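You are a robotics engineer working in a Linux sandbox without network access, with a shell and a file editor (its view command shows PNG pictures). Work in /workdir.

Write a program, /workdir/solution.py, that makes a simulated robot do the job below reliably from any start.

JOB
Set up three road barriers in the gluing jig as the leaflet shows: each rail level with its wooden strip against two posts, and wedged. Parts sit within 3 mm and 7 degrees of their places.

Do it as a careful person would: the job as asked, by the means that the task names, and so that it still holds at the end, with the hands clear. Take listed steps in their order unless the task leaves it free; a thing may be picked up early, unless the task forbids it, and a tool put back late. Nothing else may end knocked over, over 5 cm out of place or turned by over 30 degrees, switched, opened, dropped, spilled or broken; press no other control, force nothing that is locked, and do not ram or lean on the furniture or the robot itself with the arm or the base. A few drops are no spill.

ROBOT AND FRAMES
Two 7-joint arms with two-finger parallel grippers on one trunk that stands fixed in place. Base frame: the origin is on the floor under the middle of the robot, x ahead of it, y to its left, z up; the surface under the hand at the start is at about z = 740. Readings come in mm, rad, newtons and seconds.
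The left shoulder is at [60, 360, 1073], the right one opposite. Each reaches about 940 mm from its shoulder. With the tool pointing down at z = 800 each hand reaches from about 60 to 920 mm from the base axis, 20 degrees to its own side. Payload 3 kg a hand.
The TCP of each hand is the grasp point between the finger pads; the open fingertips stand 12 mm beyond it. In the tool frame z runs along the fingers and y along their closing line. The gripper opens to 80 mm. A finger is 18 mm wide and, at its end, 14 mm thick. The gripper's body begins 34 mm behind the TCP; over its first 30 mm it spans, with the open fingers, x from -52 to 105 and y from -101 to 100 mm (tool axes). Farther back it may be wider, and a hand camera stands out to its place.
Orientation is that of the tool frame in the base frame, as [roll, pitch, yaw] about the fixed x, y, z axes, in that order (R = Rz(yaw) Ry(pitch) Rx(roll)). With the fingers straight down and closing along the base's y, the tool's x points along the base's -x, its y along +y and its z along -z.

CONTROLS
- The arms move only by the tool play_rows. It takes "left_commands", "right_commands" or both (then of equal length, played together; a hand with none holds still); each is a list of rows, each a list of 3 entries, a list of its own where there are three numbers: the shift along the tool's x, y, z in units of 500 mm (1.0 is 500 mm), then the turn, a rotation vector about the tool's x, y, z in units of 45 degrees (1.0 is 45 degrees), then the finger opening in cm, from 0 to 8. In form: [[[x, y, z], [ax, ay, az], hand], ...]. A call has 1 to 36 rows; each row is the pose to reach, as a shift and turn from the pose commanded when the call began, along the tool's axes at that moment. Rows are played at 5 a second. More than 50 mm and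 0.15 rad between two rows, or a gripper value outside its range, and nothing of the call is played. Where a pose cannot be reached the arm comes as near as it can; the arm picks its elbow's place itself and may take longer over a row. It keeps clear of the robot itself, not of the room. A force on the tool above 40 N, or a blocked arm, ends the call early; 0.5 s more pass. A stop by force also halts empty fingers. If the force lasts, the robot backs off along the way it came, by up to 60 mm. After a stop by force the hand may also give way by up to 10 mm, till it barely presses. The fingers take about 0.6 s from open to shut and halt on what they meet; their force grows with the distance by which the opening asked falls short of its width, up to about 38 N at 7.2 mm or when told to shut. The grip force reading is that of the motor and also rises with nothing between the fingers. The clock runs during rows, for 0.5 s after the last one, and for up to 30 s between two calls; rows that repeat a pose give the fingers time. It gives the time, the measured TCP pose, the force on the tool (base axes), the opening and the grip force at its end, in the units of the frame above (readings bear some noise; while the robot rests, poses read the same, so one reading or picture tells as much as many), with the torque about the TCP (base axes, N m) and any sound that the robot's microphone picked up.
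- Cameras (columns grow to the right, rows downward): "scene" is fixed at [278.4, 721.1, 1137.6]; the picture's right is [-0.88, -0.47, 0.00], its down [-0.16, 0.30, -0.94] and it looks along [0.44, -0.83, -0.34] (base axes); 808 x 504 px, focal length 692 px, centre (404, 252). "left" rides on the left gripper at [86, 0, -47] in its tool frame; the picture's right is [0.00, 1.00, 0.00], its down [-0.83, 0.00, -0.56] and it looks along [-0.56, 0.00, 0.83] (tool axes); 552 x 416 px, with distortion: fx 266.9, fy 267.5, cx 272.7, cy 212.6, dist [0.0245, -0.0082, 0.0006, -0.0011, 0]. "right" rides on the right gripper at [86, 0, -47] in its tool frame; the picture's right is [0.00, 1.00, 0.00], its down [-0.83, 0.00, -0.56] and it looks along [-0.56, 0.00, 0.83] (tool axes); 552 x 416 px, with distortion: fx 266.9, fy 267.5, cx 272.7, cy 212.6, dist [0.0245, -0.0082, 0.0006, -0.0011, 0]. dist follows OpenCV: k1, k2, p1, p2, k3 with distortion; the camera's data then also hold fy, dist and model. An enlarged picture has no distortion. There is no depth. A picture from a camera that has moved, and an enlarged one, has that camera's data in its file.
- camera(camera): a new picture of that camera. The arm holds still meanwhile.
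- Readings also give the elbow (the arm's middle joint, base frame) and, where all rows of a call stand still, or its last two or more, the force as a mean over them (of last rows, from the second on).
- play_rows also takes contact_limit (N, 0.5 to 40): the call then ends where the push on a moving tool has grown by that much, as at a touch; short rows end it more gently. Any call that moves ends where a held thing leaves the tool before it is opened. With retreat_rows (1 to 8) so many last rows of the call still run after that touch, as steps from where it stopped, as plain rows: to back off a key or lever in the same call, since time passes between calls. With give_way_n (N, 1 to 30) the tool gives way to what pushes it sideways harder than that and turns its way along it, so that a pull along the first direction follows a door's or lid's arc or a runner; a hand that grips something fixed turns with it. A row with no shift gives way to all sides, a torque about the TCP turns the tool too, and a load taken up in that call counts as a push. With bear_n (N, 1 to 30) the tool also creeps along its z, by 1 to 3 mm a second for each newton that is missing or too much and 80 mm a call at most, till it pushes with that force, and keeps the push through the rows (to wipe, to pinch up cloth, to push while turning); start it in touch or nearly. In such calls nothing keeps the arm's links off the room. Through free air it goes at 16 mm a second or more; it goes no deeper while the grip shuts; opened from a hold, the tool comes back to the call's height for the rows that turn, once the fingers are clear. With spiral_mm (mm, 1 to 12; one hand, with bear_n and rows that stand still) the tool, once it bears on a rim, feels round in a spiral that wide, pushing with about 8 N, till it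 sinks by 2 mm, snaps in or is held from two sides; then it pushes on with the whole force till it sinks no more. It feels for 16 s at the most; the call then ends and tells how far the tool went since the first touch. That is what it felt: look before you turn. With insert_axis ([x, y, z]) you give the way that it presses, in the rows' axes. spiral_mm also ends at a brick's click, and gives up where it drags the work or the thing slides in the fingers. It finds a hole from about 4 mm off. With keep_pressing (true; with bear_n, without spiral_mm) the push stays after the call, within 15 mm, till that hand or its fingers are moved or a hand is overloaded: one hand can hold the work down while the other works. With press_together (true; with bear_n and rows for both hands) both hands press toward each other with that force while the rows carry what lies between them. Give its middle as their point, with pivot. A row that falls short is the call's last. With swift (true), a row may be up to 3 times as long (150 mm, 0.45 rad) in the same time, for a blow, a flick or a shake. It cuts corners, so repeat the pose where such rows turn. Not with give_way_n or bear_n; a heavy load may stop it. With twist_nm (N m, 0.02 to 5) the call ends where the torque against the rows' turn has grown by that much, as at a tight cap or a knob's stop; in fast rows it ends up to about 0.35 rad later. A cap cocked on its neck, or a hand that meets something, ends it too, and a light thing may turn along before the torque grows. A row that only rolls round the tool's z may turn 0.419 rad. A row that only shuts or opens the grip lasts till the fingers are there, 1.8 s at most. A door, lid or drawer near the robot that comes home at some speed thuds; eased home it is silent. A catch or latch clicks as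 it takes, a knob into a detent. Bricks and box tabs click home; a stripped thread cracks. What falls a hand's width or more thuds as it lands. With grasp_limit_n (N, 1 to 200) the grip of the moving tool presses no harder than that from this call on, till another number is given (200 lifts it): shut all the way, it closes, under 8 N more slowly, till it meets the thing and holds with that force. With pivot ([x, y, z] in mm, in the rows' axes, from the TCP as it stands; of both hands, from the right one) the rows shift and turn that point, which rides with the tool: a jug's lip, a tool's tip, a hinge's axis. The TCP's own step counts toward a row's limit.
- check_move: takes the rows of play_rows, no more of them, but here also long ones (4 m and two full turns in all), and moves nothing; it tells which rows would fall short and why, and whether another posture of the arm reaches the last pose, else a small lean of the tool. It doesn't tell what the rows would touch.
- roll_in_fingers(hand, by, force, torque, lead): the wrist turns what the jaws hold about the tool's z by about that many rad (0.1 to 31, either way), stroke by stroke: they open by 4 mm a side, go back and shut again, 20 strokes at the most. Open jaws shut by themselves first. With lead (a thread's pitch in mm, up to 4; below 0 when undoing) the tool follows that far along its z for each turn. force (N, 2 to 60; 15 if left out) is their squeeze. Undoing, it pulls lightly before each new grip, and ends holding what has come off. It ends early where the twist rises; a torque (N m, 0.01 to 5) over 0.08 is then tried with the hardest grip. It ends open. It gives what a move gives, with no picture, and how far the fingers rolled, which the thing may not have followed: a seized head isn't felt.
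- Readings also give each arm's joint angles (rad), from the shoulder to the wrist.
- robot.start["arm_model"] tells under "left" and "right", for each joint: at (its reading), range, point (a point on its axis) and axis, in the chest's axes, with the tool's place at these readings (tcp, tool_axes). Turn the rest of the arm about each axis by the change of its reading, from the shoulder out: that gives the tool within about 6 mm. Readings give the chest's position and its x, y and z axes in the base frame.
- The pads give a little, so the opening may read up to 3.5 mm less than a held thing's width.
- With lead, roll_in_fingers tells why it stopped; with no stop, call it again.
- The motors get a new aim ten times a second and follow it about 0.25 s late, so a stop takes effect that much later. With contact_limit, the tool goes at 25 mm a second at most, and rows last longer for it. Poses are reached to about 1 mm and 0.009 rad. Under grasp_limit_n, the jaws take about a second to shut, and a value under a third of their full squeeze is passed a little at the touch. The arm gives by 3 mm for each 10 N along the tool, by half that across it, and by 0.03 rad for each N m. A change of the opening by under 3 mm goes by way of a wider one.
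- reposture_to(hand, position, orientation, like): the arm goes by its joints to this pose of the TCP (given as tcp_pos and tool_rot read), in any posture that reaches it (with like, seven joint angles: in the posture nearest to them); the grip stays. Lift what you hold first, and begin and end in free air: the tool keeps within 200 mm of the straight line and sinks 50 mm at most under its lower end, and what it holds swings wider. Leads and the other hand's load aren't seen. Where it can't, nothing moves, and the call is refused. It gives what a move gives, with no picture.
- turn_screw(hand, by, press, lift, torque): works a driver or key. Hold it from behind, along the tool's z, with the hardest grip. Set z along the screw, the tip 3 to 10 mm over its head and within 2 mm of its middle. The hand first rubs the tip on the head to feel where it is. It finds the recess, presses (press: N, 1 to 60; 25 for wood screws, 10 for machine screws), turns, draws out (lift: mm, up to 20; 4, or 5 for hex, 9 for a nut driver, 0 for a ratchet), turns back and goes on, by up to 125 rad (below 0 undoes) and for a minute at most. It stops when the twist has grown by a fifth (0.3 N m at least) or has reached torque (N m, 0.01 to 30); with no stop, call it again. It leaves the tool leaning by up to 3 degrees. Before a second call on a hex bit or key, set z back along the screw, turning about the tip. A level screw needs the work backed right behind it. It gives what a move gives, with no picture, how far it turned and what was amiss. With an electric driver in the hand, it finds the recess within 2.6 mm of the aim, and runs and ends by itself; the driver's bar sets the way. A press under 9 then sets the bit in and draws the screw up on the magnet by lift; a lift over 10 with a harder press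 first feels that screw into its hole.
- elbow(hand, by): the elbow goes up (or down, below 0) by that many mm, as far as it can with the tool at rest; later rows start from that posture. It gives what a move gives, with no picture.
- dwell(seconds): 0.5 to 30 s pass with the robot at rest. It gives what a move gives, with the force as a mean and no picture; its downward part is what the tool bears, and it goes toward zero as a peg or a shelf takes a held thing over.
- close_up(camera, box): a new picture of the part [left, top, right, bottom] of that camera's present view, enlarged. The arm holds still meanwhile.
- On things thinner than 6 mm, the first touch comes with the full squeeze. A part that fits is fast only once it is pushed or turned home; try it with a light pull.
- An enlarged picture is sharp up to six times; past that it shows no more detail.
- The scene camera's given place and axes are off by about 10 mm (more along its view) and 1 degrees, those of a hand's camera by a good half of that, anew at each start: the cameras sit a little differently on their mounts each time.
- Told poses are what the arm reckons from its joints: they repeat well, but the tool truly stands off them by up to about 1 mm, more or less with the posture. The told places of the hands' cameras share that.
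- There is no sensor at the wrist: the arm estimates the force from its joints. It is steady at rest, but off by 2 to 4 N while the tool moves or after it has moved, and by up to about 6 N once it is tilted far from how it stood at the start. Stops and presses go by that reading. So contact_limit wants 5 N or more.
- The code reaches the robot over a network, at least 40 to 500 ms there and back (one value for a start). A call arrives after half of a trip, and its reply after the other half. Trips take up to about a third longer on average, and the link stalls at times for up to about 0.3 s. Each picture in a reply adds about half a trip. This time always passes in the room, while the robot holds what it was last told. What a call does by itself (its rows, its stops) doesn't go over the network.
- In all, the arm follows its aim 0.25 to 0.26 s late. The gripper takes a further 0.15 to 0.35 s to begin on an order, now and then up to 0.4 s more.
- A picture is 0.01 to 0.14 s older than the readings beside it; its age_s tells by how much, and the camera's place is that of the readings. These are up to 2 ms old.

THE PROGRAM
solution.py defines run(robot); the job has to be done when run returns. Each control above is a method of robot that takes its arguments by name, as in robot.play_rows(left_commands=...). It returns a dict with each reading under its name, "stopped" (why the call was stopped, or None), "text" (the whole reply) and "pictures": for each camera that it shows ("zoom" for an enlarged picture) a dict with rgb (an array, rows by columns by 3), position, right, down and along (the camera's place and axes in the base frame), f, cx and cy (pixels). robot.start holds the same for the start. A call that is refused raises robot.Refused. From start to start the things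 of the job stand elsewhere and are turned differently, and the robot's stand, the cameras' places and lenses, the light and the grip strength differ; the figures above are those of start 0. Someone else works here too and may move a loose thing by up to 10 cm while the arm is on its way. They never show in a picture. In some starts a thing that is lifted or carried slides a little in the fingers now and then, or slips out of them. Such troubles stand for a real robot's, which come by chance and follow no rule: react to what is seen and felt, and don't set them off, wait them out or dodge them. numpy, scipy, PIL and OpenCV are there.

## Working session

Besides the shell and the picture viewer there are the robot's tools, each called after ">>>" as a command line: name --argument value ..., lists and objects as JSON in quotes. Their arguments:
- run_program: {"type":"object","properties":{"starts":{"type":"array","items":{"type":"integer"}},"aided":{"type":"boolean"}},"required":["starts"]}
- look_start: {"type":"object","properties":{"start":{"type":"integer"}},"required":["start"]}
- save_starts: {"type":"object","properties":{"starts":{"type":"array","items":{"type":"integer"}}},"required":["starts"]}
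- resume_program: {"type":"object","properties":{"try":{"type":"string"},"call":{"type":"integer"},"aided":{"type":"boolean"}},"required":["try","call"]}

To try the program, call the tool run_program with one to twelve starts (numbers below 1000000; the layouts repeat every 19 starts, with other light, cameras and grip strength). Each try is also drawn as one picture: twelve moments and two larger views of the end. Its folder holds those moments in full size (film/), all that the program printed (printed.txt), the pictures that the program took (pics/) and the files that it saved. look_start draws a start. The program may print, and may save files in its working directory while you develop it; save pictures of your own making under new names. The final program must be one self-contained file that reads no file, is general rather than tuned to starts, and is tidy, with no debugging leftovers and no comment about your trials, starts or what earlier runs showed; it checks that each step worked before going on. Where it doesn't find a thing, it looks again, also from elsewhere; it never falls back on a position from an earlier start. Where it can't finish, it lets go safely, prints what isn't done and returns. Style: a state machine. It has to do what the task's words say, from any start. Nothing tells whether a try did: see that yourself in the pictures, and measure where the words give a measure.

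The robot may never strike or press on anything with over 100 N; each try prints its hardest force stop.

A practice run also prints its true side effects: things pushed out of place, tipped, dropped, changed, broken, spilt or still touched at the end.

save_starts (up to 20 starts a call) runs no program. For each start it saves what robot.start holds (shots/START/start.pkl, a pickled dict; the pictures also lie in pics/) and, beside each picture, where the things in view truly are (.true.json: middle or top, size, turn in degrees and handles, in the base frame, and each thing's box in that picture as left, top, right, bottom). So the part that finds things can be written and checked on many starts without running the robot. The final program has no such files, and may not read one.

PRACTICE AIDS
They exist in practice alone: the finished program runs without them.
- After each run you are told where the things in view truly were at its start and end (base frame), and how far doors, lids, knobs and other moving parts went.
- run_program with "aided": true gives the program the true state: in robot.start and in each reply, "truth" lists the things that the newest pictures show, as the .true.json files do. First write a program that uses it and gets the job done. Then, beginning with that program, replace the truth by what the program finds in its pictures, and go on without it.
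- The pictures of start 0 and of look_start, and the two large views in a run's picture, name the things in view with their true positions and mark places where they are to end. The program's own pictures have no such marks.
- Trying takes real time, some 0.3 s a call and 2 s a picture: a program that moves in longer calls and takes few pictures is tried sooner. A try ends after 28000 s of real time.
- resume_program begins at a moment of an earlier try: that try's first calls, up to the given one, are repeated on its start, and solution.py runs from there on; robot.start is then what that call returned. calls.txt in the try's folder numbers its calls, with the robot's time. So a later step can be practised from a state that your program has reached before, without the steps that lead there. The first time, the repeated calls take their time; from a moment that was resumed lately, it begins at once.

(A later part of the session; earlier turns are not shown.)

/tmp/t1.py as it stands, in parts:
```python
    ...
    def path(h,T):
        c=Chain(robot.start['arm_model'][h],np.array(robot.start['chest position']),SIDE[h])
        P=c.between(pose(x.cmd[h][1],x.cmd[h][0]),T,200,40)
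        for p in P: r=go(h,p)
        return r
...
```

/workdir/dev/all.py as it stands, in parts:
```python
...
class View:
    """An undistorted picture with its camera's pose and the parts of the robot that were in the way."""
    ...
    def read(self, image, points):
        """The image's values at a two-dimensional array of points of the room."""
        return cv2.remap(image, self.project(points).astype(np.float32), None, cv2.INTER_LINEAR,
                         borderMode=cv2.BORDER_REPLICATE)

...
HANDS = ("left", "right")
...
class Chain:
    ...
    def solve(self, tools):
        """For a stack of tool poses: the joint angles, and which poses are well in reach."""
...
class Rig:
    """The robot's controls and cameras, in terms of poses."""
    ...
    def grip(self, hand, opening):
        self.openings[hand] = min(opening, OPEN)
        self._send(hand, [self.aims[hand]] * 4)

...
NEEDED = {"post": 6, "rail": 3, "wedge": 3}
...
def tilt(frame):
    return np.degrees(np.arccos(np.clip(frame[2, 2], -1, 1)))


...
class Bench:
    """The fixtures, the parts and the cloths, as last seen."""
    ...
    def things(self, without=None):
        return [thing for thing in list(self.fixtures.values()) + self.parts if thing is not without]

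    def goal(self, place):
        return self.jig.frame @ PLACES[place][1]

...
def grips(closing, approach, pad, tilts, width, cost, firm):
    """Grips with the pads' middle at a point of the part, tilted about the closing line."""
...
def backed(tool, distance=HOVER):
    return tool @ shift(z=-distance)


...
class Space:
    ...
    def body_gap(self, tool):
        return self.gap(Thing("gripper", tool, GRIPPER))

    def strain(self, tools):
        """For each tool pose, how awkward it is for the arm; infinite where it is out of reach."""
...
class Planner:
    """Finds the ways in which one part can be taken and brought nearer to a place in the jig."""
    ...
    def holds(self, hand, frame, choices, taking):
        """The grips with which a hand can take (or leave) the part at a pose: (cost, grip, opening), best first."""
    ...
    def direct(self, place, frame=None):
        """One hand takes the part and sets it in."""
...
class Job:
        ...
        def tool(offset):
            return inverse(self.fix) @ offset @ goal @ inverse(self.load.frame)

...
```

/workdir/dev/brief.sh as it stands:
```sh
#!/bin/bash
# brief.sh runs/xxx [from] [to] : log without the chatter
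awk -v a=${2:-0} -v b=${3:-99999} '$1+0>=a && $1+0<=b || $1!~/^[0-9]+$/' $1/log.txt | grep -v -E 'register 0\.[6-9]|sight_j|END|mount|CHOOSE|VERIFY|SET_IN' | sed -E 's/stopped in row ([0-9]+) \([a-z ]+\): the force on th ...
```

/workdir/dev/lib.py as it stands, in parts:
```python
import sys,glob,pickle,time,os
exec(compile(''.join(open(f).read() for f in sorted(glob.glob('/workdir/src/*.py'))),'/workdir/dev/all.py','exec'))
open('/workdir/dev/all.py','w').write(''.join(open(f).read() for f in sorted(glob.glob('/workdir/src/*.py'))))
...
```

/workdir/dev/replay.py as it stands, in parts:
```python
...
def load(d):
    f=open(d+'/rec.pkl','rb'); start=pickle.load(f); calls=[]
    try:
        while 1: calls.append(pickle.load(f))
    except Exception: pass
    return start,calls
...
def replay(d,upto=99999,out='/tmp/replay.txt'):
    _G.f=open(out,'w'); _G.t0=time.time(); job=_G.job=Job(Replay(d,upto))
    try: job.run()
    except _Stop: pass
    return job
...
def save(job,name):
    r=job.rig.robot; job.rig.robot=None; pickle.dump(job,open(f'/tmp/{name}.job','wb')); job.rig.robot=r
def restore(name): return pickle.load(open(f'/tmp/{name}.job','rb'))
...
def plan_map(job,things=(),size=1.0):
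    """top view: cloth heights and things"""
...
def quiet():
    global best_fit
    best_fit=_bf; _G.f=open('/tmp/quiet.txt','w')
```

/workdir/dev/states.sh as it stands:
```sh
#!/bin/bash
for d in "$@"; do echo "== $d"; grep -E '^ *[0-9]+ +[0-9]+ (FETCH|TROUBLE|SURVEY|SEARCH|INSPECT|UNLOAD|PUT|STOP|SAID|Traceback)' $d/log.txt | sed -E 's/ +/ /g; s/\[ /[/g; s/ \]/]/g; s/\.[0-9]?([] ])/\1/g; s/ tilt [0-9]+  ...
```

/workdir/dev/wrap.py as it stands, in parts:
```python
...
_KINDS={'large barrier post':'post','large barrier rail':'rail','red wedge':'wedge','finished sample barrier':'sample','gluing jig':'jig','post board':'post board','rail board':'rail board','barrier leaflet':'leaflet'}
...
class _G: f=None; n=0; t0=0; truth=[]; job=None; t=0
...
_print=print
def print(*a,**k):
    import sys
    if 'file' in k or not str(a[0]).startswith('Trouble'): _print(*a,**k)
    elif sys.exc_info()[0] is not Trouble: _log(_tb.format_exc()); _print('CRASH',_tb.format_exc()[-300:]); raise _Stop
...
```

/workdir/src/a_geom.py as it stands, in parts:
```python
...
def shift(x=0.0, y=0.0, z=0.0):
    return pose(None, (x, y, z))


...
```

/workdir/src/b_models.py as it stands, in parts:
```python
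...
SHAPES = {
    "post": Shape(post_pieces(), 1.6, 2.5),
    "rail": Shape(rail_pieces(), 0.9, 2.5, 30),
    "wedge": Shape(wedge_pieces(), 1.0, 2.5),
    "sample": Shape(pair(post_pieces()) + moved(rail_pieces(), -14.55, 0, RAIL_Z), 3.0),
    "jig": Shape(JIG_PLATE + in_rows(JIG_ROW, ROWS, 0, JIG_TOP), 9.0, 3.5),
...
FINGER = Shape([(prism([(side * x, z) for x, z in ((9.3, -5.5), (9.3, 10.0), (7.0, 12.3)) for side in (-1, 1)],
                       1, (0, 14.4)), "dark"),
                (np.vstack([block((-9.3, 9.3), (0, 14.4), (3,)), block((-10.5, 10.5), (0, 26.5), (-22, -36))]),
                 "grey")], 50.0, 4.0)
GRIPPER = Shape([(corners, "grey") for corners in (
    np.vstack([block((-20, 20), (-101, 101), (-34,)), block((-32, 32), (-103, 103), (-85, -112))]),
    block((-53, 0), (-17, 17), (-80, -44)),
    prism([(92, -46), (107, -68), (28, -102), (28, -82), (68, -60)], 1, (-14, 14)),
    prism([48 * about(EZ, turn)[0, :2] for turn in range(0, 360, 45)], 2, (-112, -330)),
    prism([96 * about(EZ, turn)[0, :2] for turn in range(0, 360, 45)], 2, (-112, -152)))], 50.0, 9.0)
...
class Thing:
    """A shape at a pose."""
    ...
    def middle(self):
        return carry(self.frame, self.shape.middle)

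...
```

>>> run_program --starts '[0,1,3,4]' --aided true

```text
start 0: the program ran to its end; ended at 1387 s after 632 calls; force stops 0; side effects: none; picture: runs/015_start0/film.png
truly, at the start (base frame, mm): gluing jig middle [740.0, -120.0, 763.0], turned -90.0 degrees; large barrier post middle [602.0, 284.0, 759.0], turned -3.0 degrees; large barrier post middle [654.0, 135.0, 767.0], turned 52.0 degrees; large barrier rail middle [612.0, -476.0, 743.0], turned 88.0 degrees; red wedge middle [673.0, 80.0, 774.0], turned -90.0 degrees; large barrier post middle [819.0, 334.0, 759.0], turned 165.0 degrees; large barrier post middle [740.0, 153.0, 767.0], turned -88.0 degrees; large barrier rail middle [679.0, -441.0, 751.0], turned 89.0 degrees; red wedge middle [738.0, 80.0, 774.0], turned -89.0 degrees; large barrier post middle [815.0, 257.0, 767.0], turned 85.0 degrees; large barrier post middle [810.0, 153.0, 767.0], turned -94.0 degrees; large barrier rail middle [747.0, -397.0, 764.0], turned -91.0 degrees; red wedge middle [756.0, 83.0, 774.0], turned -82.0 degrees; green rag middle [727.0, 426.0, 761.0], its own corners [[732.0, 486.0, 742.0], [645.0, 451.0, 742.0], [802.0, 447.0, 764.0], [829.0, 438.0, 741.0]], 24% lying open; post board middle [740.0, 155.0, 755.0], turned -90.0 degrees; rail board middle [742.0, -396.0, 754.0], turned -91.0 degrees
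truly, at the end (base frame, mm): gluing jig middle [740.0, -120.0, 763.0], turned -90.0 degrees; large barrier post middle [817.0, -50.0, 776.0], turned 90.0 degrees; large barrier post middle [817.0, -190.0, 776.0], turned 90.0 degrees; large barrier rail middle [737.0, -120.0, 784.0], turned 90.0 degrees; red wedge middle [791.0, -120.0, 783.0], turned -90.0 degrees; large barrier post middle [753.0, -50.0, 776.0], turned 90.0 degrees; large barrier post middle [689.0, -50.0, 776.0], turned -90.0 degrees; large barrier rail middle [674.0, -120.0, 784.0], turned -90.0 degrees; red wedge middle [662.0, -120.0, 783.0], turned -90.0 degrees; large barrier post middle [753.0, -190.0, 776.0], turned -90.0 degrees; large barrier post middle [689.0, -190.0, 776.0], turned -90.0 degrees; large barrier rail middle [802.0, -120.0, 784.0], turned -90.0 degrees; red wedge middle [727.0, -120.0, 783.0], turned -90.0 degrees; rail board middle [744.0, -397.0, 754.0], turned -91.0 degrees
All three barriers are set up and wedged.
real s 1045 troubles 1

start 1: the program ran to its end; ended at 4135 s after 1229 calls; force stops 0; side effects: none; picture: runs/015_start1/film.png
truly, at the start (base frame, mm): gluing jig middle [740.0, -70.0, 763.0], turned -90.0 degrees; large barrier post middle [568.0, 366.0, 759.0], turned 122.0 degrees; large barrier post middle [599.0, 215.0, 759.0], turned -17.0 degrees; large barrier rail middle [556.0, -260.0, 743.0], turned 78.0 degrees; red wedge middle [644.0, 115.0, 774.0], turned 44.0 degrees; large barrier post middle [697.0, 381.0, 759.0], turned 157.0 degrees; large barrier post middle [740.0, 203.0, 767.0], turned -88.0 degrees; large barrier rail middle [697.0, -352.0, 764.0], turned -80.0 degrees; red wedge middle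 [710.0, 140.0, 774.0], turned -145.0 degrees; large barrier post middle [776.0, 382.0, 759.0], turned -31.0 degrees; large barrier post middle [797.0, 196.0, 767.0], turned -173.0 degrees; large barrier rail middle [741.0, -344.0, 764.0], turned -80.0 degrees; red wedge middle [828.0, 134.0, 774.0], turned -98.0 degrees; rail board middle [737.0, -345.0, 754.0], turned -80.0 degrees; finished sample barrier middle [813.0, -332.0, 767.0], turned -80.0 degrees; post board middle [740.0, 205.0, 755.0], turned -90.0 degrees
truly, at the end (base frame, mm): gluing jig middle [740.0, -70.0, 763.0], turned -90.0 degrees; large barrier post middle [568.0, 366.0, 759.0], turned 122.0 degrees; large barrier post middle [816.0, -140.0, 776.0], turned 90.0 degrees; large barrier rail middle [556.0, -260.0, 743.0], turned 78.0 degrees; red wedge middle [644.0, 115.0, 774.0], turned 44.0 degrees; large barrier post middle [697.0, 381.0, 759.0], turned 157.0 degrees; large barrier post middle [440.0, 80.0, 759.0], turned -30.0 degrees; large barrier rail middle [697.0, -352.0, 764.0], turned -80.0 degrees; red wedge middle [710.0, 140.0, 774.0], turned -145.0 degrees; large barrier post middle [776.0, 382.0, 759.0], turned -31.0 degrees; large barrier post middle [531.0, 20.0, 759.0], turned 150.0 degrees; large barrier rail middle [741.0, -344.0, 764.0], turned -80.0 degrees; red wedge middle [828.0, 134.0, 774.0], turned -98.0 degrees; rail board middle [737.0, -345.0, 754.0], turned -80.0 degrees
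Not done: 5 of 6 posts are not in place.
Not done: 3 of 3 rails are not in place.
Not done: 3 of 3 wedges are not in place.
real s 4565 troubles 0

start 3: the program ran to its end; ended at 1102 s after 564 calls; force stops 0; side effects: none; picture: runs/015_start3/film.png
truly, at the start (base frame, mm): gluing jig middle [649.0, -67.0, 763.0], turned -94.0 degrees; large barrier post middle [483.0, 293.0, 759.0], turned -51.0 degrees; large barrier post middle [514.0, 212.0, 763.0], turned 115.0 degrees; large barrier rail middle [457.0, -323.0, 743.0], turned 126.0 degrees; red wedge middle [461.0, 181.0, 766.0], turned -44.0 degrees; large barrier post middle [629.0, 362.0, 759.0], turned 108.0 degrees; large barrier post middle [640.0, 203.0, 767.0], turned -88.0 degrees; large barrier rail middle [603.0, -376.0, 764.0], turned -94.0 degrees; red wedge middle [677.0, 112.0, 774.0], turned 104.0 degrees; large barrier post middle [747.0, 332.0, 763.0], turned -130.0 degrees; large barrier post middle [727.0, 189.0, 767.0], turned 112.0 degrees; large barrier rail middle [648.0, -379.0, 764.0], turned -94.0 degrees; red wedge middle [788.0, 134.0, 745.0], turned 108.0 degrees; post board middle [640.0, 205.0, 755.0], turned -90.0 degrees; green rag middle [627.0, 476.0, 761.0], its own corners [[631.0, 537.0, 742.0], [545.0, 501.0, 742.0], [701.0, 497.0, 764.0], [729.0, 489.0, 741.0]], 24% lying open; rail board middle [643.0, -379.0, 754.0], turned -94.0 degrees
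truly, at the end (base frame, mm): gluing jig middle [649.0, -67.0, 763.0], turned -94.0 degrees; large barrier post middle [720.0, -142.0, 776.0], turned -94.0 degrees; large barrier post middle [603.0, 7.0, 776.0], turned 86.0 degrees; large barrier rail middle [582.0, -62.0, 784.0], turned -94.0 degrees; red wedge middle [699.0, -70.0, 783.0], turned -94.0 degrees; large barrier post middle [666.0, 2.0, 776.0], turned 86.0 degrees; large barrier post middle [656.0, -138.0, 776.0], turned -94.0 degrees; large barrier rail middle [710.0, -71.0, 784.0], turned -94.0 degrees; red wedge middle [635.0, -66.0, 783.0], turned -94.0 degrees; large barrier post middle [592.0, -133.0, 776.0], turned 86.0 degrees; large barrier post middle [730.0, -3.0, 776.0], turned 86.0 degrees; large barrier rail middle [646.0, -66.0, 784.0], turned -94.0 degrees; red wedge middle [572.0, -61.0, 783.0], turned -94.0 degrees; rail board middle [644.0, -379.0, 754.0], turned -94.0 degrees; green rag middle [627.0, 476.0, 761.0], its own corners [[631.0, 537.0, 742.0], [545.0, 501.0, 742.0], [701.0, 497.0, 764.0], [729.0, 489.0, 741.0]], 24% lying open; finished sample barrier middle [721.0, -385.0, 767.0], turned -94.0 degrees
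All three barriers are set up and wedged.
real s 924 troubles 1

start 4: the program ran to its end; ended at 1142 s after 583 calls; force stops 0; side effects: none; picture: runs/015_start4/film.png
truly, at the start (base frame, mm): gluing jig middle [640.0, -70.0, 763.0], turned -90.0 degrees; large barrier post middle [456.0, 138.0, 759.0], turned 26.0 degrees; large barrier post middle [570.0, 203.0, 767.0], turned -93.0 degrees; large barrier rail middle [541.0, -382.0, 751.0], turned -105.0 degrees; red wedge middle [520.0, 125.0, 766.0], turned -150.0 degrees; large barrier post middle [699.0, 389.0, 759.0], turned -23.0 degrees; large barrier post middle [640.0, 203.0, 767.0], turned -88.0 degrees; large barrier rail middle [595.0, -345.0, 764.0], turned -92.0 degrees; red wedge middle [613.0, 134.0, 774.0], turned 24.0 degrees; large barrier post middle [724.0, 325.0, 765.0], turned 16.0 degrees; large barrier post middle [763.0, 208.0, 763.0], turned 52.0 degrees; large barrier rail middle [640.0, -347.0, 764.0], turned -92.0 degrees; red wedge middle [697.0, 175.0, 774.0], turned -42.0 degrees; post board middle [640.0, 205.0, 755.0], turned -90.0 degrees; barrier leaflet middle [872.0, -92.0, 873.0], turned -93.0 degrees; finished sample barrier middle [713.0, -349.0, 767.0], turned -92.0 degrees
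truly, at the end (base frame, mm): gluing jig middle [640.0, -70.0, 763.0], turned -90.0 degrees; large barrier post middle [716.0, -140.0, 776.0], turned 90.0 degrees; large barrier post middle [652.0, -140.0, 776.0], turned -90.0 degrees; large barrier rail middle [573.0, -70.0, 784.0], turned -90.0 degrees; red wedge middle [691.0, -70.0, 783.0], turned -90.0 degrees; large barrier post middle [716.0, 0.0, 776.0], turned -90.0 degrees; large barrier post middle [652.0, 0.0, 776.0], turned -90.0 degrees; large barrier rail middle [701.0, -69.0, 784.0], turned -90.0 degrees; red wedge middle [562.0, -70.0, 783.0], turned -90.0 degrees; large barrier post middle [588.0, -140.0, 776.0], turned -90.0 degrees; large barrier post middle [588.0, 0.0, 776.0], turned -90.0 degrees; large barrier rail middle [637.0, -70.0, 784.0], turned -90.0 degrees; red wedge middle [627.0, -70.0, 783.0], turned -90.0 degrees; rail board middle [635.0, -347.0, 754.0], turned -92.0 degrees; green rag middle [627.0, 476.0, 761.0], its own corners [[631.0, 537.0, 742.0], [545.0, 501.0, 742.0], [701.0, 497.0, 764.0], [729.0, 489.0, 741.0]], 24% lying open; finished sample barrier middle [713.0, -350.0, 767.0], turned -92.0 degrees
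All three barriers are set up and wedged.
real s 916 troubles 2
```

```bash
cd /workdir; dev/states.sh runs/015_start0 runs/015_start3 runs/015_start4; dev/states.sh runs/015_start1 | head -14; grep -c untwist runs/015_start*/log.txt
```

```text
== runs/015_start0
43 SURVEY
80 right post [655 134 767] d 1 cost 3 open 36 place 0
105 right post [604 283 759] d 2 cost 22 open 36 lean 45 place 1
131 left post [816 257 767] d 1 cost 38 open 36 place None
152 right post [530 20 759] d 0 cost 4 open 36 place 2
178 left post [820 333 759] d 1 cost 7 open 36 lean 10 place 3
203 left post [812 152 767] d 2 cost 12 open 36 lean 30 place 4
226 left post [741 152 767] d 2 cost 3 open 36 place 5
249 INSPECT
255 right rail [748 -397 765] d 2 cost 4 open 21 place 6
280 INSPECT
288 right rail [679 -457 752] tilt 90 yaw -0 d 16 cost 43 open 35 place 7 HANDOVER
290 right rail [612 -476 744] tilt 90 yaw -1 d 1 cost 45 open 35 place 7 HANDOVER
330 INSPECT
337 right rail [677 -442 752] tilt 90 yaw -0 d 2 cost 51 open 35 place 8 HANDOVER
376 INSPECT
385 right wedge [673 79 774] d 1 cost 3 open 38 place 9
408 right wedge [739 79 774] d 1 cost 5 open 38 lean 10 place 10
462 TROUBLE the wedge does not go into its place
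463 PUT_AWAY
481 SEARCH
486 left wedge [757 82 774] d 2 cost 14 open 38 lean 20 place 10
511 left wedge [506 6 747] tilt 90 yaw -150 d 3 cost 69 open 38 lean 40 place None
529 right wedge [518 -0 747] tilt 91 yaw -120 d 2 cost 47 open 38 lean 2 place None
550 left wedge [530 20 747] tilt 90 yaw -149 d 2 cost 69 open 38 lean 40 place None
570 right wedge [519 1 745] tilt 84 yaw 60 d 2 cost 61 open 38 lean 24 place None
575 right wedge [518 -0 747] tilt 90 yaw -119 d 3 cost 65 open 38 lean 30 place None
577 right wedge [518 -0 745] tilt 84 yaw 60 d 0 cost 61 open 38 lean 24 place None
596 right wedge [529 20 766] d 1 cost 7 open 38 place 11
623 INSPECT
631 UNLOAD
== runs/015_start3
43 SURVEY
81 right post [484 293 756] d 2 cost 4 open 36 lean 1 place 0
85 right post [482 295 759] d 3 cost 4 open 36 place 0
116 left post [728 188 767] d 1 cost 3 open 36 place 1
141 left post [631 362 757] d 2 cost 3 open 36 lean 1 place 2
150 STOP stopped in row 10 (left hand): the held thing left the tool; the commanded pose is now the measured one
150 TROUBLE the left arm was stopped: stopped in row 10 (left hand): the held thing left the tool; the commanded pose is now the measured one
160 SEARCH
171 left post [640 202 766] d 1 cost 3 open 36 place 2
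195 left post [633 239 770] tilt 10 yaw 6 d 10 cost 4 open 36 lean 1 place 3
197 left post [633 249 767] d 1 cost 4 open 36 place 3
220 left post [747 330 764] tilt 16 yaw -40 d 1 cost 4 open 36 lean 16 place 4
245 left post [514 211 762] tilt 9 yaw 24 d 1 cost 7 open 36 lean 9 place 5
268 INSPECT
274 right rail [648 -379 765] d 1 cost 4 open 21 place 6
276 right rail [603 -375 765] d 1 cost 4 open 21 place 6
299 INSPECT
307 right rail [649 -376 762] tilt 7 yaw -4 d 4 cost 8 open 15 lean 7 place 7
343 INSPECT
351 right rail [457 -322 744] tilt 90 yaw -144 d 1 cost 41 open 35 place 8 HANDOVER
392 INSPECT
399 right wedge [462 179 767] d 2 cost 3 open 38 place 9
401 right wedge [460 182 767] d 1 cost 3 open 38 place 9
424 left wedge [678 111 772] d 1 cost 7 open 38 place 10
428 left wedge [675 110 773] tilt 5 yaw 13 d 2 cost 4 open 38 lean 5 place 10
431 left wedge [677 111 773] d 1 cost 7 open 38 place 10
456 left wedge [787 133 745] tilt 84 yaw -162 d 1 cost 53 open 38 lean 6 place None
474 right wedge [439 20 745] tilt 84 yaw -210 d 1 cost 77 open 38 lean 24 place None
479 left wedge [438 22 748] tilt 90 yaw -30 d 3 cost 43 open 38 place None
483 right wedge [438 20 745] tilt 84 yaw -208 d 1 cost 77 open 38 lean 24 place None
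487 left wedge [438 22 748] tilt 90 yaw -30 d 3 cost 43 open 38 place None
491 right wedge [438 20 745] tilt 84 yaw -210 d 1 cost 77 open 38 lean 24 place None
495 left wedge [438 22 748] tilt 90 yaw -30 d 3 cost 43 open 38 place None
499 right wedge [438 20 745] tilt 84 yaw -210 d 1 cost 77 open 38 lean 24 place None
503 left wedge [438 22 748] tilt 90 yaw -30 d 3 cost 43 open 38 place None
507 left wedge [438 19 746] tilt 95 yaw -30 d 2 cost 67 open 38 lean 5 place None
512 right wedge [438 20 745] tilt 84 yaw -210 d 1 cost 77 open 38 lean 24 place None
532 right wedge [440 20 767] d 2 cost 4 open 38 place 11
555 INSPECT
563 UNLOAD
== runs/015_start4
43 SURVEY
84 right post [456 138 759] d 0 cost 20 open 36 place 0
110 left post [699 389 761] d 2 cost 10 open 36 lean 1 place 1
136 right post [570 203 767] d 1 cost 3 open 36 place 2
162 left post [641 204 767] d 1 cost 3 open 36 place 3
186 left post [723 325 766] tilt 15 yaw -73 d 1 cost 4 open 36 lean 16 place 4
209 left post [763 208 765] tilt 10 yaw -218 d 2 cost 11 open 36 lean 19 place 5
234 INSPECT
240 right rail [595 -344 764] d 0 cost 4 open 21 place 6
243 right rail [640 -346 764] d 1 cost 4 open 21 place 6
245 right rail [595 -344 767] tilt 4 yaw -2 d 3 cost 5 open 21 lean 4 place 6
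247 right rail [595 -340 765] tilt 2 yaw -2 d 5 cost 4 open 21 lean 3 place 6
249 right rail [595 -344 767] tilt 3 yaw -2 d 3 cost 4 open 21 lean 3 place 6
251 right rail [595 -339 764] d 5 cost 4 open 21 place 6
253 right rail [595 -341 767] tilt 4 yaw -2 d 5 cost 5 open 21 lean 4 place 6
276 INSPECT
284 right rail [640 -348 762] tilt 5 yaw -2 d 1 cost 5 open 21 lean 5 place 7
287 right rail [641 -335 764] tilt 6 yaw -2 d 11 cost 5 open 21 lean 7 place 7
348 TROUBLE the rail does not go into its place
349 PUT_AWAY
368 SEARCH
375 right rail [448 73 743] tilt 90 yaw -30 d 1 cost 40 open 35 place 7 HANDOVER
384 STOP stopped in row 3 (right hand): the held thing left the tool; the commanded pose is now the measured one
384 TROUBLE the rail did not come free
396 SEARCH
404 right rail [447 72 743] tilt 90 yaw -31 d 1 cost 40 open 35 place 7 HANDOVER
445 INSPECT
452 right rail [541 -382 751] tilt 90 yaw -14 d 0 cost 43 open 35 lean 6 place 8 HANDOVER
495 INSPECT
501 left wedge [520 125 766] d 1 cost 3 open 38 place 9
525 left wedge [700 176 774] d 3 cost 4 open 38 place 10
548 right wedge [613 134 774] d 1 cost 7 open 38 lean 10 place 11
574 INSPECT
582 UNLOAD
== runs/015_start1
43 SURVEY
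83 right post [600 214 759] d 1 cost 23 open 36 lean 45 place 0
109 left post [798 195 767] d 1 cost 37 open 36 place None
131 left post [531 19 759] d 0 cost 37 open 36 place None
148 left post [530 19 759] d 0 cost 37 open 36 place None
164 left post [530 19 759] d 0 cost 37 open 36 place None
180 left post [531 19 759] d 0 cost 37 open 36 place None
196 left post [530 19 759] d 0 cost 37 open 36 place None
212 left post [530 19 759] d 1 cost 37 open 36 place None
228 left post [530 19 759] d 1 cost 37 open 36 place None
245 left post [530 20 759] d 0 cost 37 open 36 place None
261 left post [530 19 759] d 0 cost 37 open 36 place None
277 left post [530 19 759] d 0 cost 37 open 36 place None
runs/015_start0/log.txt:6
runs/015_start1/log.txt:1
runs/015_start3/log.txt:3
runs/015_start4/log.txt:3
```

```bash
cd /workdir; dev/brief.sh runs/015_start0 408 484 | cut -c1-170 | head -50
```

```text
408 680 register 0.48 jig [739.4 -121. 766.3] tilt 0.1 yaw -0.1 | true d 3.5 tilt 0 yaw 0.0 moved 1.1 0.1
408 681 verify 0.86 wedge [790.4 -120.6 784.1] tilt 0.3 yaw -0.2 | true d 1.4 tilt 0 yaw 0.0 moved 1.0 0.3
408 682 FETCH right wedge [739.3 79.4 774.9] tilt 0.0 yaw -1.4 | true d 1.7 tilt 0 yaw 0.0 cost 5 grip [-8. 0. 52.] w24 open 38 lean 10 place 10 goal [734. -121. 758.]
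410 685 recheck 0.78 wedge [737.8 79. 774.9] tilt 0.0 yaw -0.2 | true d 1.4 tilt 0 yaw 0.0 moved 1.2 0.0
410 685 recheck True 0.78 wedge [737.8 79. 774.9] tilt 0.0 yaw -0.2 | true d 1.4 tilt 0 yaw 0.0
412 687 feel right False short [0.1 0.5 -0.3] F [0.9 0.7 0.3] w 38.4
414 690 shut right -> 23.1 F [0.9 1.4 0.9] grip 35.5
415 691 feel right False short [0.5 0.5 -0.5] F [2.4 0.9 -0.7] w 23.1
419 696 register 0.50 jig [739.6 -120.8 766.1] tilt 0.2 yaw -0.1 | true d 3.3 tilt 0 yaw 0.0 moved 1.0 0.2
419 697 measure_load 0.81 wedge [726.4 -120.6 866.] tilt 0.3 yaw -0.3 | true d 1.2 tilt 0 yaw 0.0 moved 1.3 0.3
420 700 feel right False short [0.3 0. 0.1] F [-0.4 1.4 1.] w 23.1
422 702 register 0.52 jig [739.4 -120.9 766.3] tilt 0.2 yaw -0.2 | true d 3.4 tilt 0 yaw 0.0 moved 1.2 0.2
422 702 measure_load 0.54 wedge [726.5 -121.5 809.7] tilt 0.5 yaw -0.3 | true d 1.8 tilt 1 yaw 0.0 moved 0.7 0.6
422 702 measure_load 0.62 wedge [722.6 -121.4 811.8] tilt 4.0 yaw -0.3 | true d 3.7 tilt 1 yaw 0.0 moved 4.5 3.6
423 704 feel right False short [0.6 0. 0.7] F [1.1 0.6 -1.2] w 23.1
425 706 register 0.50 jig [739.2 -121. 766.4] tilt 0.2 yaw -0.1 | true d 3.6 tilt 0 yaw 0.0 moved 1.3 0.2
425 707 measure_load 0.75 wedge [724.5 -121.4 827.2] tilt 3.0 yaw -0.2 | true d 1.4 tilt 1 yaw 0.0 moved 2.3 1.0
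426 709 feel right False short [0.3 1. 0.5] F [0.5 1.1 0.7] w 23.1
428 711 register 0.51 jig [739.4 -120.9 766.2] tilt 0.2 yaw -0.2 | true d 3.3 tilt 0 yaw 0.0 moved 1.2 0.2
428 711 measure_load 0.62 wedge [724.3 -120.9 811.6] tilt 0.9 yaw -0.1 | true d 3.8 tilt 3 yaw 0.0 moved 1.7 0.7
428 711 measure_load 0.63 wedge [724.1 -120.9 811.7] tilt 1.3 yaw -0.1 | true d 4.1 tilt 3 yaw 0.0 moved 0.2 0.3
429 714 feel right TOUCH5 short [-1.5 0.8 8.7] F [-3.3 1.3 2.1] w 23.1
431 718 feel right TOUCH2 short [-1.7 0.6 6.6] F [-3.4 1.4 1.3] w 23.1
433 723 feel right False short [-1.8 0.7 6.1] F [-8.7 -1.5 12.3] w 23.1
435 726 register 0.52 jig [739.5 -120.7 766.1] tilt 0.2 yaw -0.2 | true d 3.2 tilt 0 yaw 0.0 moved 1.2 0.2
435 726 measure_load 0.63 wedge [724.2 -120.4 788.1] tilt 0.0 yaw -0.2 | true d 4.2 tilt 4 yaw 0.0 moved 0.7 0.0
435 727 measure_load 0.64 wedge [724.1 -120.5 788.1] tilt 0.0 yaw -0.2 | true d 4.2 tilt 4 yaw 0.0 moved 0.1 0.0
436 731 feel right False short [0.8 -0.1 0.7] F [0.8 1.7 -0.3] w 23.1
438 733 register 0.52 jig [739.3 -121. 766.4] tilt 0.1 yaw -0.2 | true d 3.6 tilt 0 yaw 0.0 moved 1.3 0.1
438 733 measure_load 0.71 wedge [727.1 -121.2 828.6] tilt 0.3 yaw -0.4 | true d 4.0 tilt 4 yaw 0.0 moved 1.0 0.0
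439 734 feel right False short [-0.3 0.2 0.7] F [1.3 1.6 -0.2] w 23.1
441 736 register 0.51 jig [739.4 -120.8 766.3] tilt 0.2 yaw -0.2 | true d 3.4 tilt 0 yaw 0.0 moved 1.1 0.2
441 736 measure_load 0.68 wedge [724.8 -120.8 812.3] tilt 0.6 yaw 0.2 | true d 4.6 tilt 4 yaw 0.0 moved 1.5 0.6
442 738 feel right TOUCH5 short [-2.1 0.6 6.2] F [-1.5 2.5 -2.3] w 23.1
444 742 feel right False short [-2. 0.8 5.9] F [-10. -1.7 7.9] w 23.1
446 746 feel right False short [-1.8 0.8 5.4] F [-10.1 -2.5 9.4] w 23.1
448 748 register 0.51 jig [739.4 -120.8 766.2] tilt 0.2 yaw -0.2 | true d 3.3 tilt 0 yaw 0.0 moved 1.2 0.2
448 749 measure_load 0.69 wedge [724.2 -120.5 786.1] tilt 0.1 yaw -0.1 | true d 4.2 tilt 3 yaw 0.0 moved 1.0 0.0
449 752 feel right False short [0.2 0.2 1.7] F [1.9 1.3 0.1] w 23.1
451 754 register 0.51 jig [739.2 -121. 766.4] tilt 0.1 yaw -0.2 | true d 3.7 tilt 0 yaw 0.0 moved 1.3 0.1
451 754 measure_load 0.72 wedge [726.8 -121.2 829.4] tilt 0.0 yaw -0.0 | true d 3.5 tilt 4 yaw 0.0 moved 0.9 0.0
452 755 feel right False short [0. 0.4 0.5] F [0.3 1.8 1.] w 23.1
454 758 register 0.50 jig [739.4 -120.9 766.3] tilt 0.2 yaw -0.2 | true d 3.5 tilt 0 yaw 0.0 moved 1.1 0.2
454 758 measure_load 0.67 wedge [725. -120.9 811.6] tilt 0.0 yaw 0.0 | true d 4.0 tilt 4 yaw 0.0 moved 0.7 0.0
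454 758 measure_load 0.67 wedge [725. -120.8 811.6] tilt 0.0 yaw -0.0 | true d 4.0 tilt 4 yaw 0.0 moved 0.0 0.0
455 760 feel right TOUCH4 short [-1. 1.2 15.6] F [1.3 -0.1 1.3] w 23.1
457 764 feel right TOUCH3 short [-1.6 0.9 6.2] F [-2.5 0.1 2.] w 23.1
459 769 feel right False short [-1.6 0.9 6.] F [-7.4 -2.2 11.8] w 23.1
461 771 register 0.52 jig [739.4 -120.8 766.2] tilt 0.1 yaw -0.2 | true d 3.4 tilt 0 yaw 0.0 moved 1.2 0.1
461 771 measure_load 0.66 wedge [724.4 -120.4 787.4] tilt 0.1 yaw -0.1 | true d 3.6 tilt 4 yaw 0.0 moved 0.4 0.0
```

```bash
cd /workdir; dev/brief.sh runs/015_start4 284 325 | cut -c1-170; dev/brief.sh runs/015_start3 305 342 | cut -c1-170
```

```text
284 452 look_over_jig 0.75 jig [640.1 -69.5 766.] tilt 0.1 yaw -0.1 | true d 3.0 tilt 0 yaw 0.0 moved 0.3 0.1
284 452 look_over_jig 0.70 post [716.2 -139.8 776.5] tilt 0.1 yaw 0.0 | true d 0.6 tilt 0 yaw 180.0 moved 0.3 0.1
284 453 look_over_jig 0.70 post [716. 0.1 777.4] tilt 0.2 yaw -0.1 | true d 1.4 tilt 0 yaw 0.0 moved 1.1 0.2
284 453 look_over_jig 0.72 post [652.1 -139.1 776.5] tilt 0.3 yaw 0.2 | true d 0.5 tilt 0 yaw 0.0 moved 0.5 0.4
284 453 look_over_jig 0.70 post [652.1 1. 776.3] tilt 0.1 yaw 0.2 | true d 0.4 tilt 0 yaw 0.0 moved 0.5 0.3
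284 453 look_over_jig 0.74 post [588.2 -139.5 776.5] tilt 0.3 yaw -0.0 | true d 0.7 tilt 0 yaw 0.0 moved 0.2 0.3
284 453 look_over_jig 0.71 post [588.1 0.6 776.3] tilt 0.4 yaw 0.2 | true d 0.7 tilt 0 yaw 0.0 moved 0.2 0.5
284 453 look_over_jig 0.81 rail [701.8 -69.2 783.9] tilt 0.1 yaw -0.0 | true d 0.9 tilt 2 yaw 0.0 moved 1.0 0.1
284 455 FETCH right rail [640.7 -348.2 762.8] tilt 5.5 yaw -2.2 | true d 1.8 tilt 0 yaw -2.0 cost 5 grip [0. -34. 5.] w7 open 21 lean 5 place 7 goal [637. -70. 785.]
287 462 recognise rail at [640. -348. 763.]: 0.70 rail [641.9 -334.1 761.5] tilt 7.2 yaw -2.4 | true d 13.3 tilt 0 yaw -2.0
287 462 recheck 0.78 rail [641.3 -335.9 764.1] tilt 6.7 yaw -2.5 | true d 11.2 tilt 0 yaw -2.0 moved 0.4 0.1
287 462 recheck True 0.78 rail [641.3 -335.9 764.1] tilt 6.7 yaw -2.5 | true d 11.2 tilt 0 yaw -2.0
287 464 FETCH right rail [641.3 -335.9 764.1] tilt 6.7 yaw -2.5 | true d 11.2 tilt 0 yaw -2.0 cost 5 grip [0. -34. 5.] w7 open 21 lean 7 place 7 goal [637. -70. 785.]
289 467 recognise rail at [641. -336. 764.]: 0.69 rail [640.1 -346.2 766.6] tilt 3.1 yaw -2.5 | true d 2.8 tilt 0 yaw -2.0
289 467 recheck 0.66 rail [641.5 -336.6 763.9] tilt 6.9 yaw -2.6 | true d 10.5 tilt 0 yaw -2.0 moved 0.4 0.1
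289 467 recheck True 0.66 rail [641.5 -336.6 763.9] tilt 6.9 yaw -2.6 | true d 10.5 tilt 0 yaw -2.0
291 470 feel right False short [-0.6 -0.9 -0.1] F [0.9 -1.1 0.3] w 20.9
293 473 shut right -> 5.9 F [0.7 -1. -0.8] grip 23.5
294 474 feel right False short [-0.8 -1. 0.1] F [0.9 -0.8 -0.8] w 5.9
298 480 measure_load 0.71 rail [635.3 -69.3 901.1] tilt 1.4 yaw -0.1 | true d 9.8 tilt 2 yaw 0.0 moved 1.4 1.2
299 483 feel right False short [-0.5 -0.5 -0.7] F [1.8 -0.5 0.5] w 5.9
301 486 measure_load 0.70 rail [635.3 -69.6 804.7] tilt 0.7 yaw 0.2 | true d 9.6 tilt 1 yaw 0.0 moved 0.9 0.6
302 487 feel right TOUCH4 short [0.2 -0.3 12.7] F [1.1 -1.1 0.7] w 5.9
304 492 feel right TOUCH3 short [0.8 -0.3 12.1] F [1. -0.6 1.2] w 5.9
306 497 feel right TOUCH3 short [0.5 -0.5 12.6] F [1.1 -0.4 -0.5] w 5.9
308 499 measure_load 0.73 rail [637.6 -69.2 794.9] tilt 0.8 yaw 0.2 | true d 9.8 tilt 3 yaw 0.0 moved 1.2 1.1
309 501 feel right False short [-1.4 -1.4 -0.6] F [0.2 -0.4 0.3] w 5.9
311 503 measure_load 0.74 rail [636.8 -70.5 823.8] tilt 1.5 yaw -0.0 | true d 9.6 tilt 2 yaw 0.0 moved 0.5 0.7
312 505 feel right False short [-0.3 -0.1 0.4] F [0. -0.1 0.5] w 5.9
314 507 measure_load 0.75 rail [635.8 -69.4 805.5] tilt 0.3 yaw -0.1 | true d 8.7 tilt 1 yaw 0.0 moved 0.4 0.0
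315 509 feel right TOUCH4 short [0. -0.8 13.] F [1.2 0.7 0.6] w 5.9
317 514 feel right TOUCH3 short [0.7 -0. 12.9] F [0.5 -1. 0.7] w 5.9
319 518 feel right TOUCH3 short [0.1 -0.7 12.5] F [0.8 -0.4 1.] w 5.9
321 521 measure_load 0.75 rail [637.8 -70.3 794.6] tilt 1.2 yaw 0.1 | true d 8.7 tilt 3 yaw 0.0 moved 1.2 1.3
322 523 feel right False short [-0.6 -0.3 0.7] F [-0.2 -0.9 -1.4] w 5.9
324 525 measure_load 0.72 rail [637.4 -71.2 824.3] tilt 1.8 yaw -0.2 | true d 7.8 tilt 2 yaw 0.0 moved 1.1 0.6
325 527 feel right False short [-0.2 -0.3 -0.4] F [0.3 -1. 0.9] w 5.9
307 465 look_over_jig 0.75 jig [649.9 -65.9 767.2] tilt 0.1 yaw -4.4 | true d 4.5 tilt 0 yaw -4.0 moved 0.6 0.1
307 465 look_over_jig 0.70 post [720.3 -141.2 777.8] tilt 0.2 yaw -4.2 | true d 2.0 tilt 0 yaw -4.0 moved 0.9 0.2
307 465 look_over_jig 0.75 post [730.2 -2.2 778.1] tilt 0.2 yaw -4.3 | true d 2.3 tilt 0 yaw 176.0 moved 1.1 0.2
307 465 look_over_jig 0.75 post [656.7 -136.9 777.2] tilt 0.4 yaw -4.1 | true d 1.8 tilt 0 yaw -4.0 moved 0.3 0.4
307 465 look_over_jig 0.72 post [667. 2.5 777.4] tilt 0.3 yaw -4.2 | true d 1.8 tilt 0 yaw 176.0 moved 0.4 0.3
307 465 look_over_jig 0.77 post [592.8 -132. 776.9] tilt 0.6 yaw -4.4 | true d 1.6 tilt 0 yaw 175.0 moved 0.2 0.6
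307 465 look_over_jig 0.76 post [603. 7.7 777.2] tilt 0.3 yaw -4.3 | true d 1.7 tilt 0 yaw 176.0 moved 0.3 0.3
307 465 look_over_jig 0.82 rail [711.1 -70.8 784.8] tilt 0.0 yaw -4.3 | true d 1.4 tilt 1 yaw -4.0 moved 0.7 0.1
307 467 FETCH right rail [649.5 -376.5 762.5] tilt 7.1 yaw -4.4 | true d 4.6 tilt 3 yaw -4.0 cost 8 grip [0. -34. 5.] w7 open 15 lean 7 place 7 goal [647. -66. 785.]
309 471 recheck 0.79 rail [649.5 -376.3 761.2] tilt 6.4 yaw -4.5 | true d 5.3 tilt 3 yaw -4.0 moved 0.1 0.1
309 471 recheck True 0.79 rail [649.5 -376.3 761.2] tilt 6.4 yaw -4.5 | true d 5.3 tilt 3 yaw -4.0
311 473 feel right False short [0.5 -0.2 1.1] F [-1.4 0.3 0.6] w 14.8
313 476 shut right -> 6.4 F [-0.8 0.1 -0.8] grip 9.2
314 477 feel right False short [0.1 -0.5 -0.3] F [-0.3 -0.7 -1.] w 6.4
318 483 register 0.40 jig [650.5 -65.8 766.7] tilt 0.0 yaw -4.4 | true d 4.2 tilt 0 yaw -4.0 moved 0.9 0.1
318 484 measure_load 0.62 rail [645.5 -66.9 902.2] tilt 1.3 yaw -4.4 | true d 3.5 tilt 2 yaw -4.0 moved 1.1 1.2
318 485 measure_load 0.79 rail [645.9 -68.8 907.3] tilt 2.2 yaw -4.7 | true d 2.3 tilt 2 yaw -4.0 moved 5.4 3.4
319 489 feel right False short [0.1 -0.1 0.2] F [-2.3 -0.1 1.] w 6.4
321 491 register 0.34 jig [650. -66.3 766.9] tilt 0.1 yaw -4.3 | true d 4.1 tilt 0 yaw -4.0 moved 0.4 0.1
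321 492 measure_load 0.78 rail [646.6 -65.9 805.4] tilt 0.3 yaw -4.7 | true d 1.6 tilt 0 yaw -4.0 moved 0.3 0.2
322 494 feel right TOUCH4 short [0.1 -0.3 8.6] F [0. -1.5 1.] w 6.4
324 498 feel right TOUCH2 short [0.9 -0.7 6.4] F [0.1 -1.3 -0.3] w 6.4
326 502 feel right TOUCH2 short [0.3 -0.7 3.3] F [-0.2 -0.7 1.7] w 6.4
328 504 register 0.38 jig [650.1 -66.6 767.2] tilt 0.1 yaw -4.3 | true d 4.4 tilt 0 yaw -4.0 moved 0.8 0.1
328 505 measure_load 0.70 rail [647.3 -66.3 788.3] tilt 1.7 yaw -4.3 | true d 1.4 tilt 2 yaw -4.0 moved 0.8 1.8
329 508 feel right False short [-0.1 -0.9 -0.6] F [1.4 -0.4 -0.8] w 6.4
331 510 register 0.40 jig [649.4 -66.9 767.3] tilt 0.1 yaw -4.2 | true d 4.3 tilt 0 yaw -4.0 moved 1.0 0.1
331 511 measure_load 0.71 rail [646.8 -66.3 824.2] tilt 1.9 yaw -4.4 | true d 1.4 tilt 2 yaw -4.0 moved 0.2 0.0
332 513 feel right False short [0.1 -0.3 -0.1] F [-0.3 -1. 0.] w 6.4
334 515 register 0.35 jig [650.3 -66. 766.7] tilt 0.1 yaw -4.3 | true d 4.1 tilt 0 yaw -4.0 moved 0.6 0.1
334 516 measure_load 0.82 rail [645.6 -65.5 806.] tilt 0.2 yaw -4.3 | true d 2.1 tilt 0 yaw -4.0 moved 0.4 0.0
335 519 feel right TOUCH4 short [-0.4 -0.5 0.4] F [-1. -0.4 0.3] w 6.4
337 521 register 0.34 jig [650.4 -66.2 766.9] tilt 0.2 yaw -4.3 | true d 4.2 tilt 0 yaw -4.0 moved 0.7 0.2
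337 522 measure_load 0.68 rail [646.6 -66.7 785.1] tilt 0.3 yaw -4.6 | true d 1.5 tilt 0 yaw -4.0 moved 0.9 0.0
339 524 feel right False short [0.1 -0.3 0.1] F [0.2 -1.1 -0.6] w 14.4
```

```bash
cd /workdir; cp -r src dev/src_v2; mkdir -p data; sed -i "s#sorted(glob.glob('/workdir/src/\*.py'))#sorted(glob.glob(os.environ.get('SRC','/workdir/src')+'/*.py'))#g" dev/lib.py
cat >> dev/wrap.py <<'E'
# ---- cases for offline benchmarks
_CASES=[None]
def _pt(t): return (t.kind,t.frame.copy())
def _pv(v): return dict(hand=v.hand,cast=v.cast,blockers=[_pt(t) for t in v.blockers],rgb=cv2.imencode('.png',v.rgb)[1],f=v.f,centre=v.centre,size=v.size,told=v.told,frame=v.frame.copy(),tool=v.tool.copy())
def _case(what,job,**k):
    if _CASES[0] is None: _CASES[0]=open('cases.pkl','wb')
    if _CASES[0]: _pk.dump(dict(k,what=what,n=_G.n,truth=_G.truth,table=job.bench.table,things=[_pt(t) for t in job.bench.things()]),_CASES[0]); _CASES[0].flush()
def _tap(name,fn):
    f=getattr(Job,name)
    def g(self,*a,**k):
        fn(self,*a); return f(self,*a,**k)
    g.__name__=name; setattr(Job,name,g)
_tap('measure_load',lambda s,views:_case('load',s,views=[_pv(v) for v in views],load=_pt(s.load)))
_z=Rig.zoom
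def _zoom(self,hand,points,*a):
    import sys
    v=_z(self,hand,points,*a); fr=sys._getframe(1); who=fr.f_code.co_name; L=fr.f_locals
    if who=='recheck': _case(who,_G.job,views=[_pv(v)],index=_G.job.bench.things().index(L['part']),old=[_pv(u) for u in L['part'].views[-2:]])
    if who=='make_out': _case(who,_G.job,views=[_pv(v)],patch=points,kinds=L['kinds'])
    if who=='look_over_jig': _case(who,_G.job,views=[_pv(v)])
    return v
Rig.zoom=_zoom
def _clock(s):
    if _tm.time()-_G.t0>1700: _print('DEV TIME LIMIT'); raise _Stop
_tap('choose',_clock); _tap('recover',_clock)
E
cat >> dev/replay.py <<'E'
_CASES[0]=False
_SH=dict(SHAPES,finger=FINGER,gripper=GRIPPER)
def ut(p): return Thing(p[0],p[1].copy(),_SH[p[0]])
def uv(d):
    v=View.__new__(View); v.__dict__.update(d); v.rgb=cv2.imdecode(d['rgb'],-1); v.blockers=[ut(p) for p in d['blockers']]; v.frame=v.frame.copy()
    v.tone=cv2.GaussianBlur(16*np.sqrt(v.rgb+np.float32(8)),(0,0),0.8); v._colours,v._layers=None,{}
    return v
def cases(what,pat='*'):
    for p in sorted(glob.glob(f'/workdir/runs/{pat}/cases.pkl')):
        f=open(p,'rb')
        while 1:
            try: c=pickle.load(f)
            except Exception: break
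            if c['what']==what: c['run']=p.split('/')[-2].replace('start',''); yield c
def bench_of(c):
    b=Bench(); b.table=c['table']
    for t in map(ut,c['things']):
        if t.kind in NEEDED: b.parts.append(t)
        else: b.fixtures[t.kind]=t
    _G.truth=c['truth']; return b
def true_of(c,t):
    L=[u for u in c['truth'] if _KINDS.get(u['name'])==t.kind]
    return min(L,key=lambda u:np.linalg.norm(u['centre']-t.middle)) if L else dict(centre=[0,0,0],tilt=0,yaw=0)
E
cat > dev/harvest.py <<'E'
exec(open('/workdir/dev/replay.py').read())
d=sys.argv[1]; _CASES[0]=open(d+'/cases.pkl','wb'); best_fit=_bf
job=replay(d,int(sys.argv[2]),out='/tmp/h_%s.txt'%os.path.basename(d)); print(d,_G.n,round(time.time()-_G.t0)); job.wide_views=[]; save(job,os.path.basename(d))
E
export OMP_NUM_THREADS=1
(python3 dev/harvest.py runs/015_start1 131; python3 dev/harvest.py runs/015_start0 9999;  SRC=dev/src_v2 python3 dev/harvest.py runs/015_start3 9999) > /tmp/h1.log 2>&1 &
python3 -m cProfile -o /tmp/prof4 dev/harvest.py runs/015_start4 9999 2>&1 | tail -3; cat /tmp/h1.log
```

```text
_pickle.PicklingError: Can't pickle <class '__main__.Job'>: attribute lookup Job on __main__ failed
All three barriers are set up and wedged.
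runs/015_start4 583 134
runs/015_start1 131 105
```

```bash
cd /workdir; export OMP_NUM_THREADS=1; python3 - <<'E'
exec(open('/workdir/dev/replay.py').read()); quiet()
job=restore('015_start1'); b=job.bench
for t in b.things(): t.shape=SHAPES[t.kind]
part=min(b.parts,key=lambda p:np.linalg.norm(p.middle[:2]-(530,20)))
print(part.frame)
P=Planner(job.rig,b,part)
p=P.direct(1); print(p and (p.cost,p.hand,tilt(p.part.frame@p.grip.frame)))
for h in HANDS:
    print(h,[(round(c),round(180-tilt(g.frame))) for c,g,o in P.holds(h,b.goal(1),[g for g in P.grips if g.firm],False)][:8])
    print(h,'take',[(round(c),round(180-tilt(g.frame))) for c,g,o in P.holds(h,part.frame,[g for g in P.grips if g.firm],True)][:8])
    for g in P.grips[34:40]:
        t=b.goal(1)@g.frame; S=P.spaces[h]; print(round(180-tilt(t)),S.strain([t,backed(t),shift(z=92)@t]),S.body_gap(t),S.chain.solve(t)[0])
print(b.fixtures['leaflet'].frame)
cv2.imwrite('/tmp/m.png',plan_map(job)[...,::-1])
E
grep -n "SET_DOWN" -B3 -A8 runs/015_start1/log.txt | sed -n 14,28p | cut -c1-190
```

```text
[[  0.5   -0.86  -0.   531.38]
 [  0.86   0.5    0.    19.69]
 [  0.    -0.     1.   740.6 ]
 [  0.     0.     0.     1.  ]]
None
left []
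left take [(0, 0), (1, 0), (1, 10), (1, 10), (2, 10), (2, 10), (2, 0), (2, 20)]
0 [inf inf inf] 13.061080932617188 [[ 0.44  1.52  0.    0.72 -0.    1.41 -1.13]]
0 [inf inf inf] 13.061080932617188 [[0.44 1.52 0.   0.72 0.04 1.41 1.78]]
10 [inf inf inf] 14.702880859375 [[ 0.41  1.51  0.    0.72  0.17  1.26 -1.21]]
10 [inf inf inf] 14.702880859375 [[0.41 1.51 0.   0.72 0.17 1.26 1.78]]
10 [inf inf inf] 11.344612121582031 [[ 0.48  1.54  0.    0.72 -0.15  1.65 -1.09]]
10 [inf inf inf] 11.344612121582031 [[ 0.46  1.53  0.    0.72 -0.06  1.7   1.78]]
right []
right take [(1, 0), (1, 0), (2, 10), (2, 10), (2, 0), (2, 10), (3, 20), (3, 10)]
0 [inf inf inf] 13.061080932617188 [[0.43 1.52 0.   0.72 0.04 1.4  1.78]]
0 [inf inf inf] 13.061080932617188 [[ 0.44  1.52  0.    0.72  0.    1.41 -1.13]]
10 [inf inf inf] 14.702880859375 [[ 0.46  1.53  0.    0.72 -0.06  1.7   1.78]]
10 [inf inf inf] 14.702880859375 [[ 0.48  1.54  0.    0.72 -0.15  1.65 -1.09]]
10 [inf inf inf] 11.344612121582031 [[0.41 1.51 0.   0.72 0.17 1.25 1.78]]
10 [inf inf inf] 11.344612121582031 [[ 0.41  1.51  0.    0.72  0.17  1.26 -1.21]]
[[  0.98   0.19   0.   908.24]
 [ -0.19   0.98   0.    66.14]
 [ -0.    -0.     1.   740.6 ]
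 [  0.     0.     0.     1.  ]]
111-135  306    feel left False short [0.8 0.1 0.2] F [-0.8 -0.5  1.7] w 36.5
112-137  308    shut left -> 22.0 F [-1.   0.6  0.7] grip 20.8
113-138  310    feel left False short [ 0.1  0.  -0.1] F [-0.7 -1.3 -1.9] w 22.0
114:139  311 SET_DOWN
115-140  312      measure_load 0.79 post [530.4  20.6 851.3] tilt 0.2 yaw 59.7 | true d 1.6 tilt 0 yaw 240.0 moved 0.7 0.2
116-141  315    feel left False short [ 0.6 -0.7  0. ] F [-0.4  0.8  0.4] w 22.0
117-142  316      measure_load 0.81 post [530.2  19.7 771.2] tilt 0.2 yaw 59.6 | true d 1.6 tilt 0 yaw 240.0 moved 0.0 0.0
118-143  317    feel left stopped in row 3 (left hand): the force on the tool changed  short [ 0.7 -0.5  5.6] F [ 0.4 -0.9  1.1] w 22.0
119-145  319    feel left False short [0.2 0.  0.2] F [-0.3 -0.1 -0.6] w 30.0
120-148  321    recheck True 0.82 post [530.9  19.6 759.2] tilt 0.0 yaw 60.1 | true d 0.7 tilt 0 yaw 240.0
121-148  321 CHOOSE
122-148  358 FETCH left post [530.9  19.6 759.2] tilt 0.0 yaw 60.1 | true d 0.7 tilt 0 yaw 240.0 cost 37 grip [ 0.  0. 34.] w22 open 36 lean 0 place None goal [530.  20. 741.]
--
125-151  370    feel left False short [ 0.1 -0.5  0.1] F [-1.   0.7  2.2] w 36.1
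126-153  373    shut left -> 22.0 F [-1.3 -0.1  0.9] grip 21.5
```

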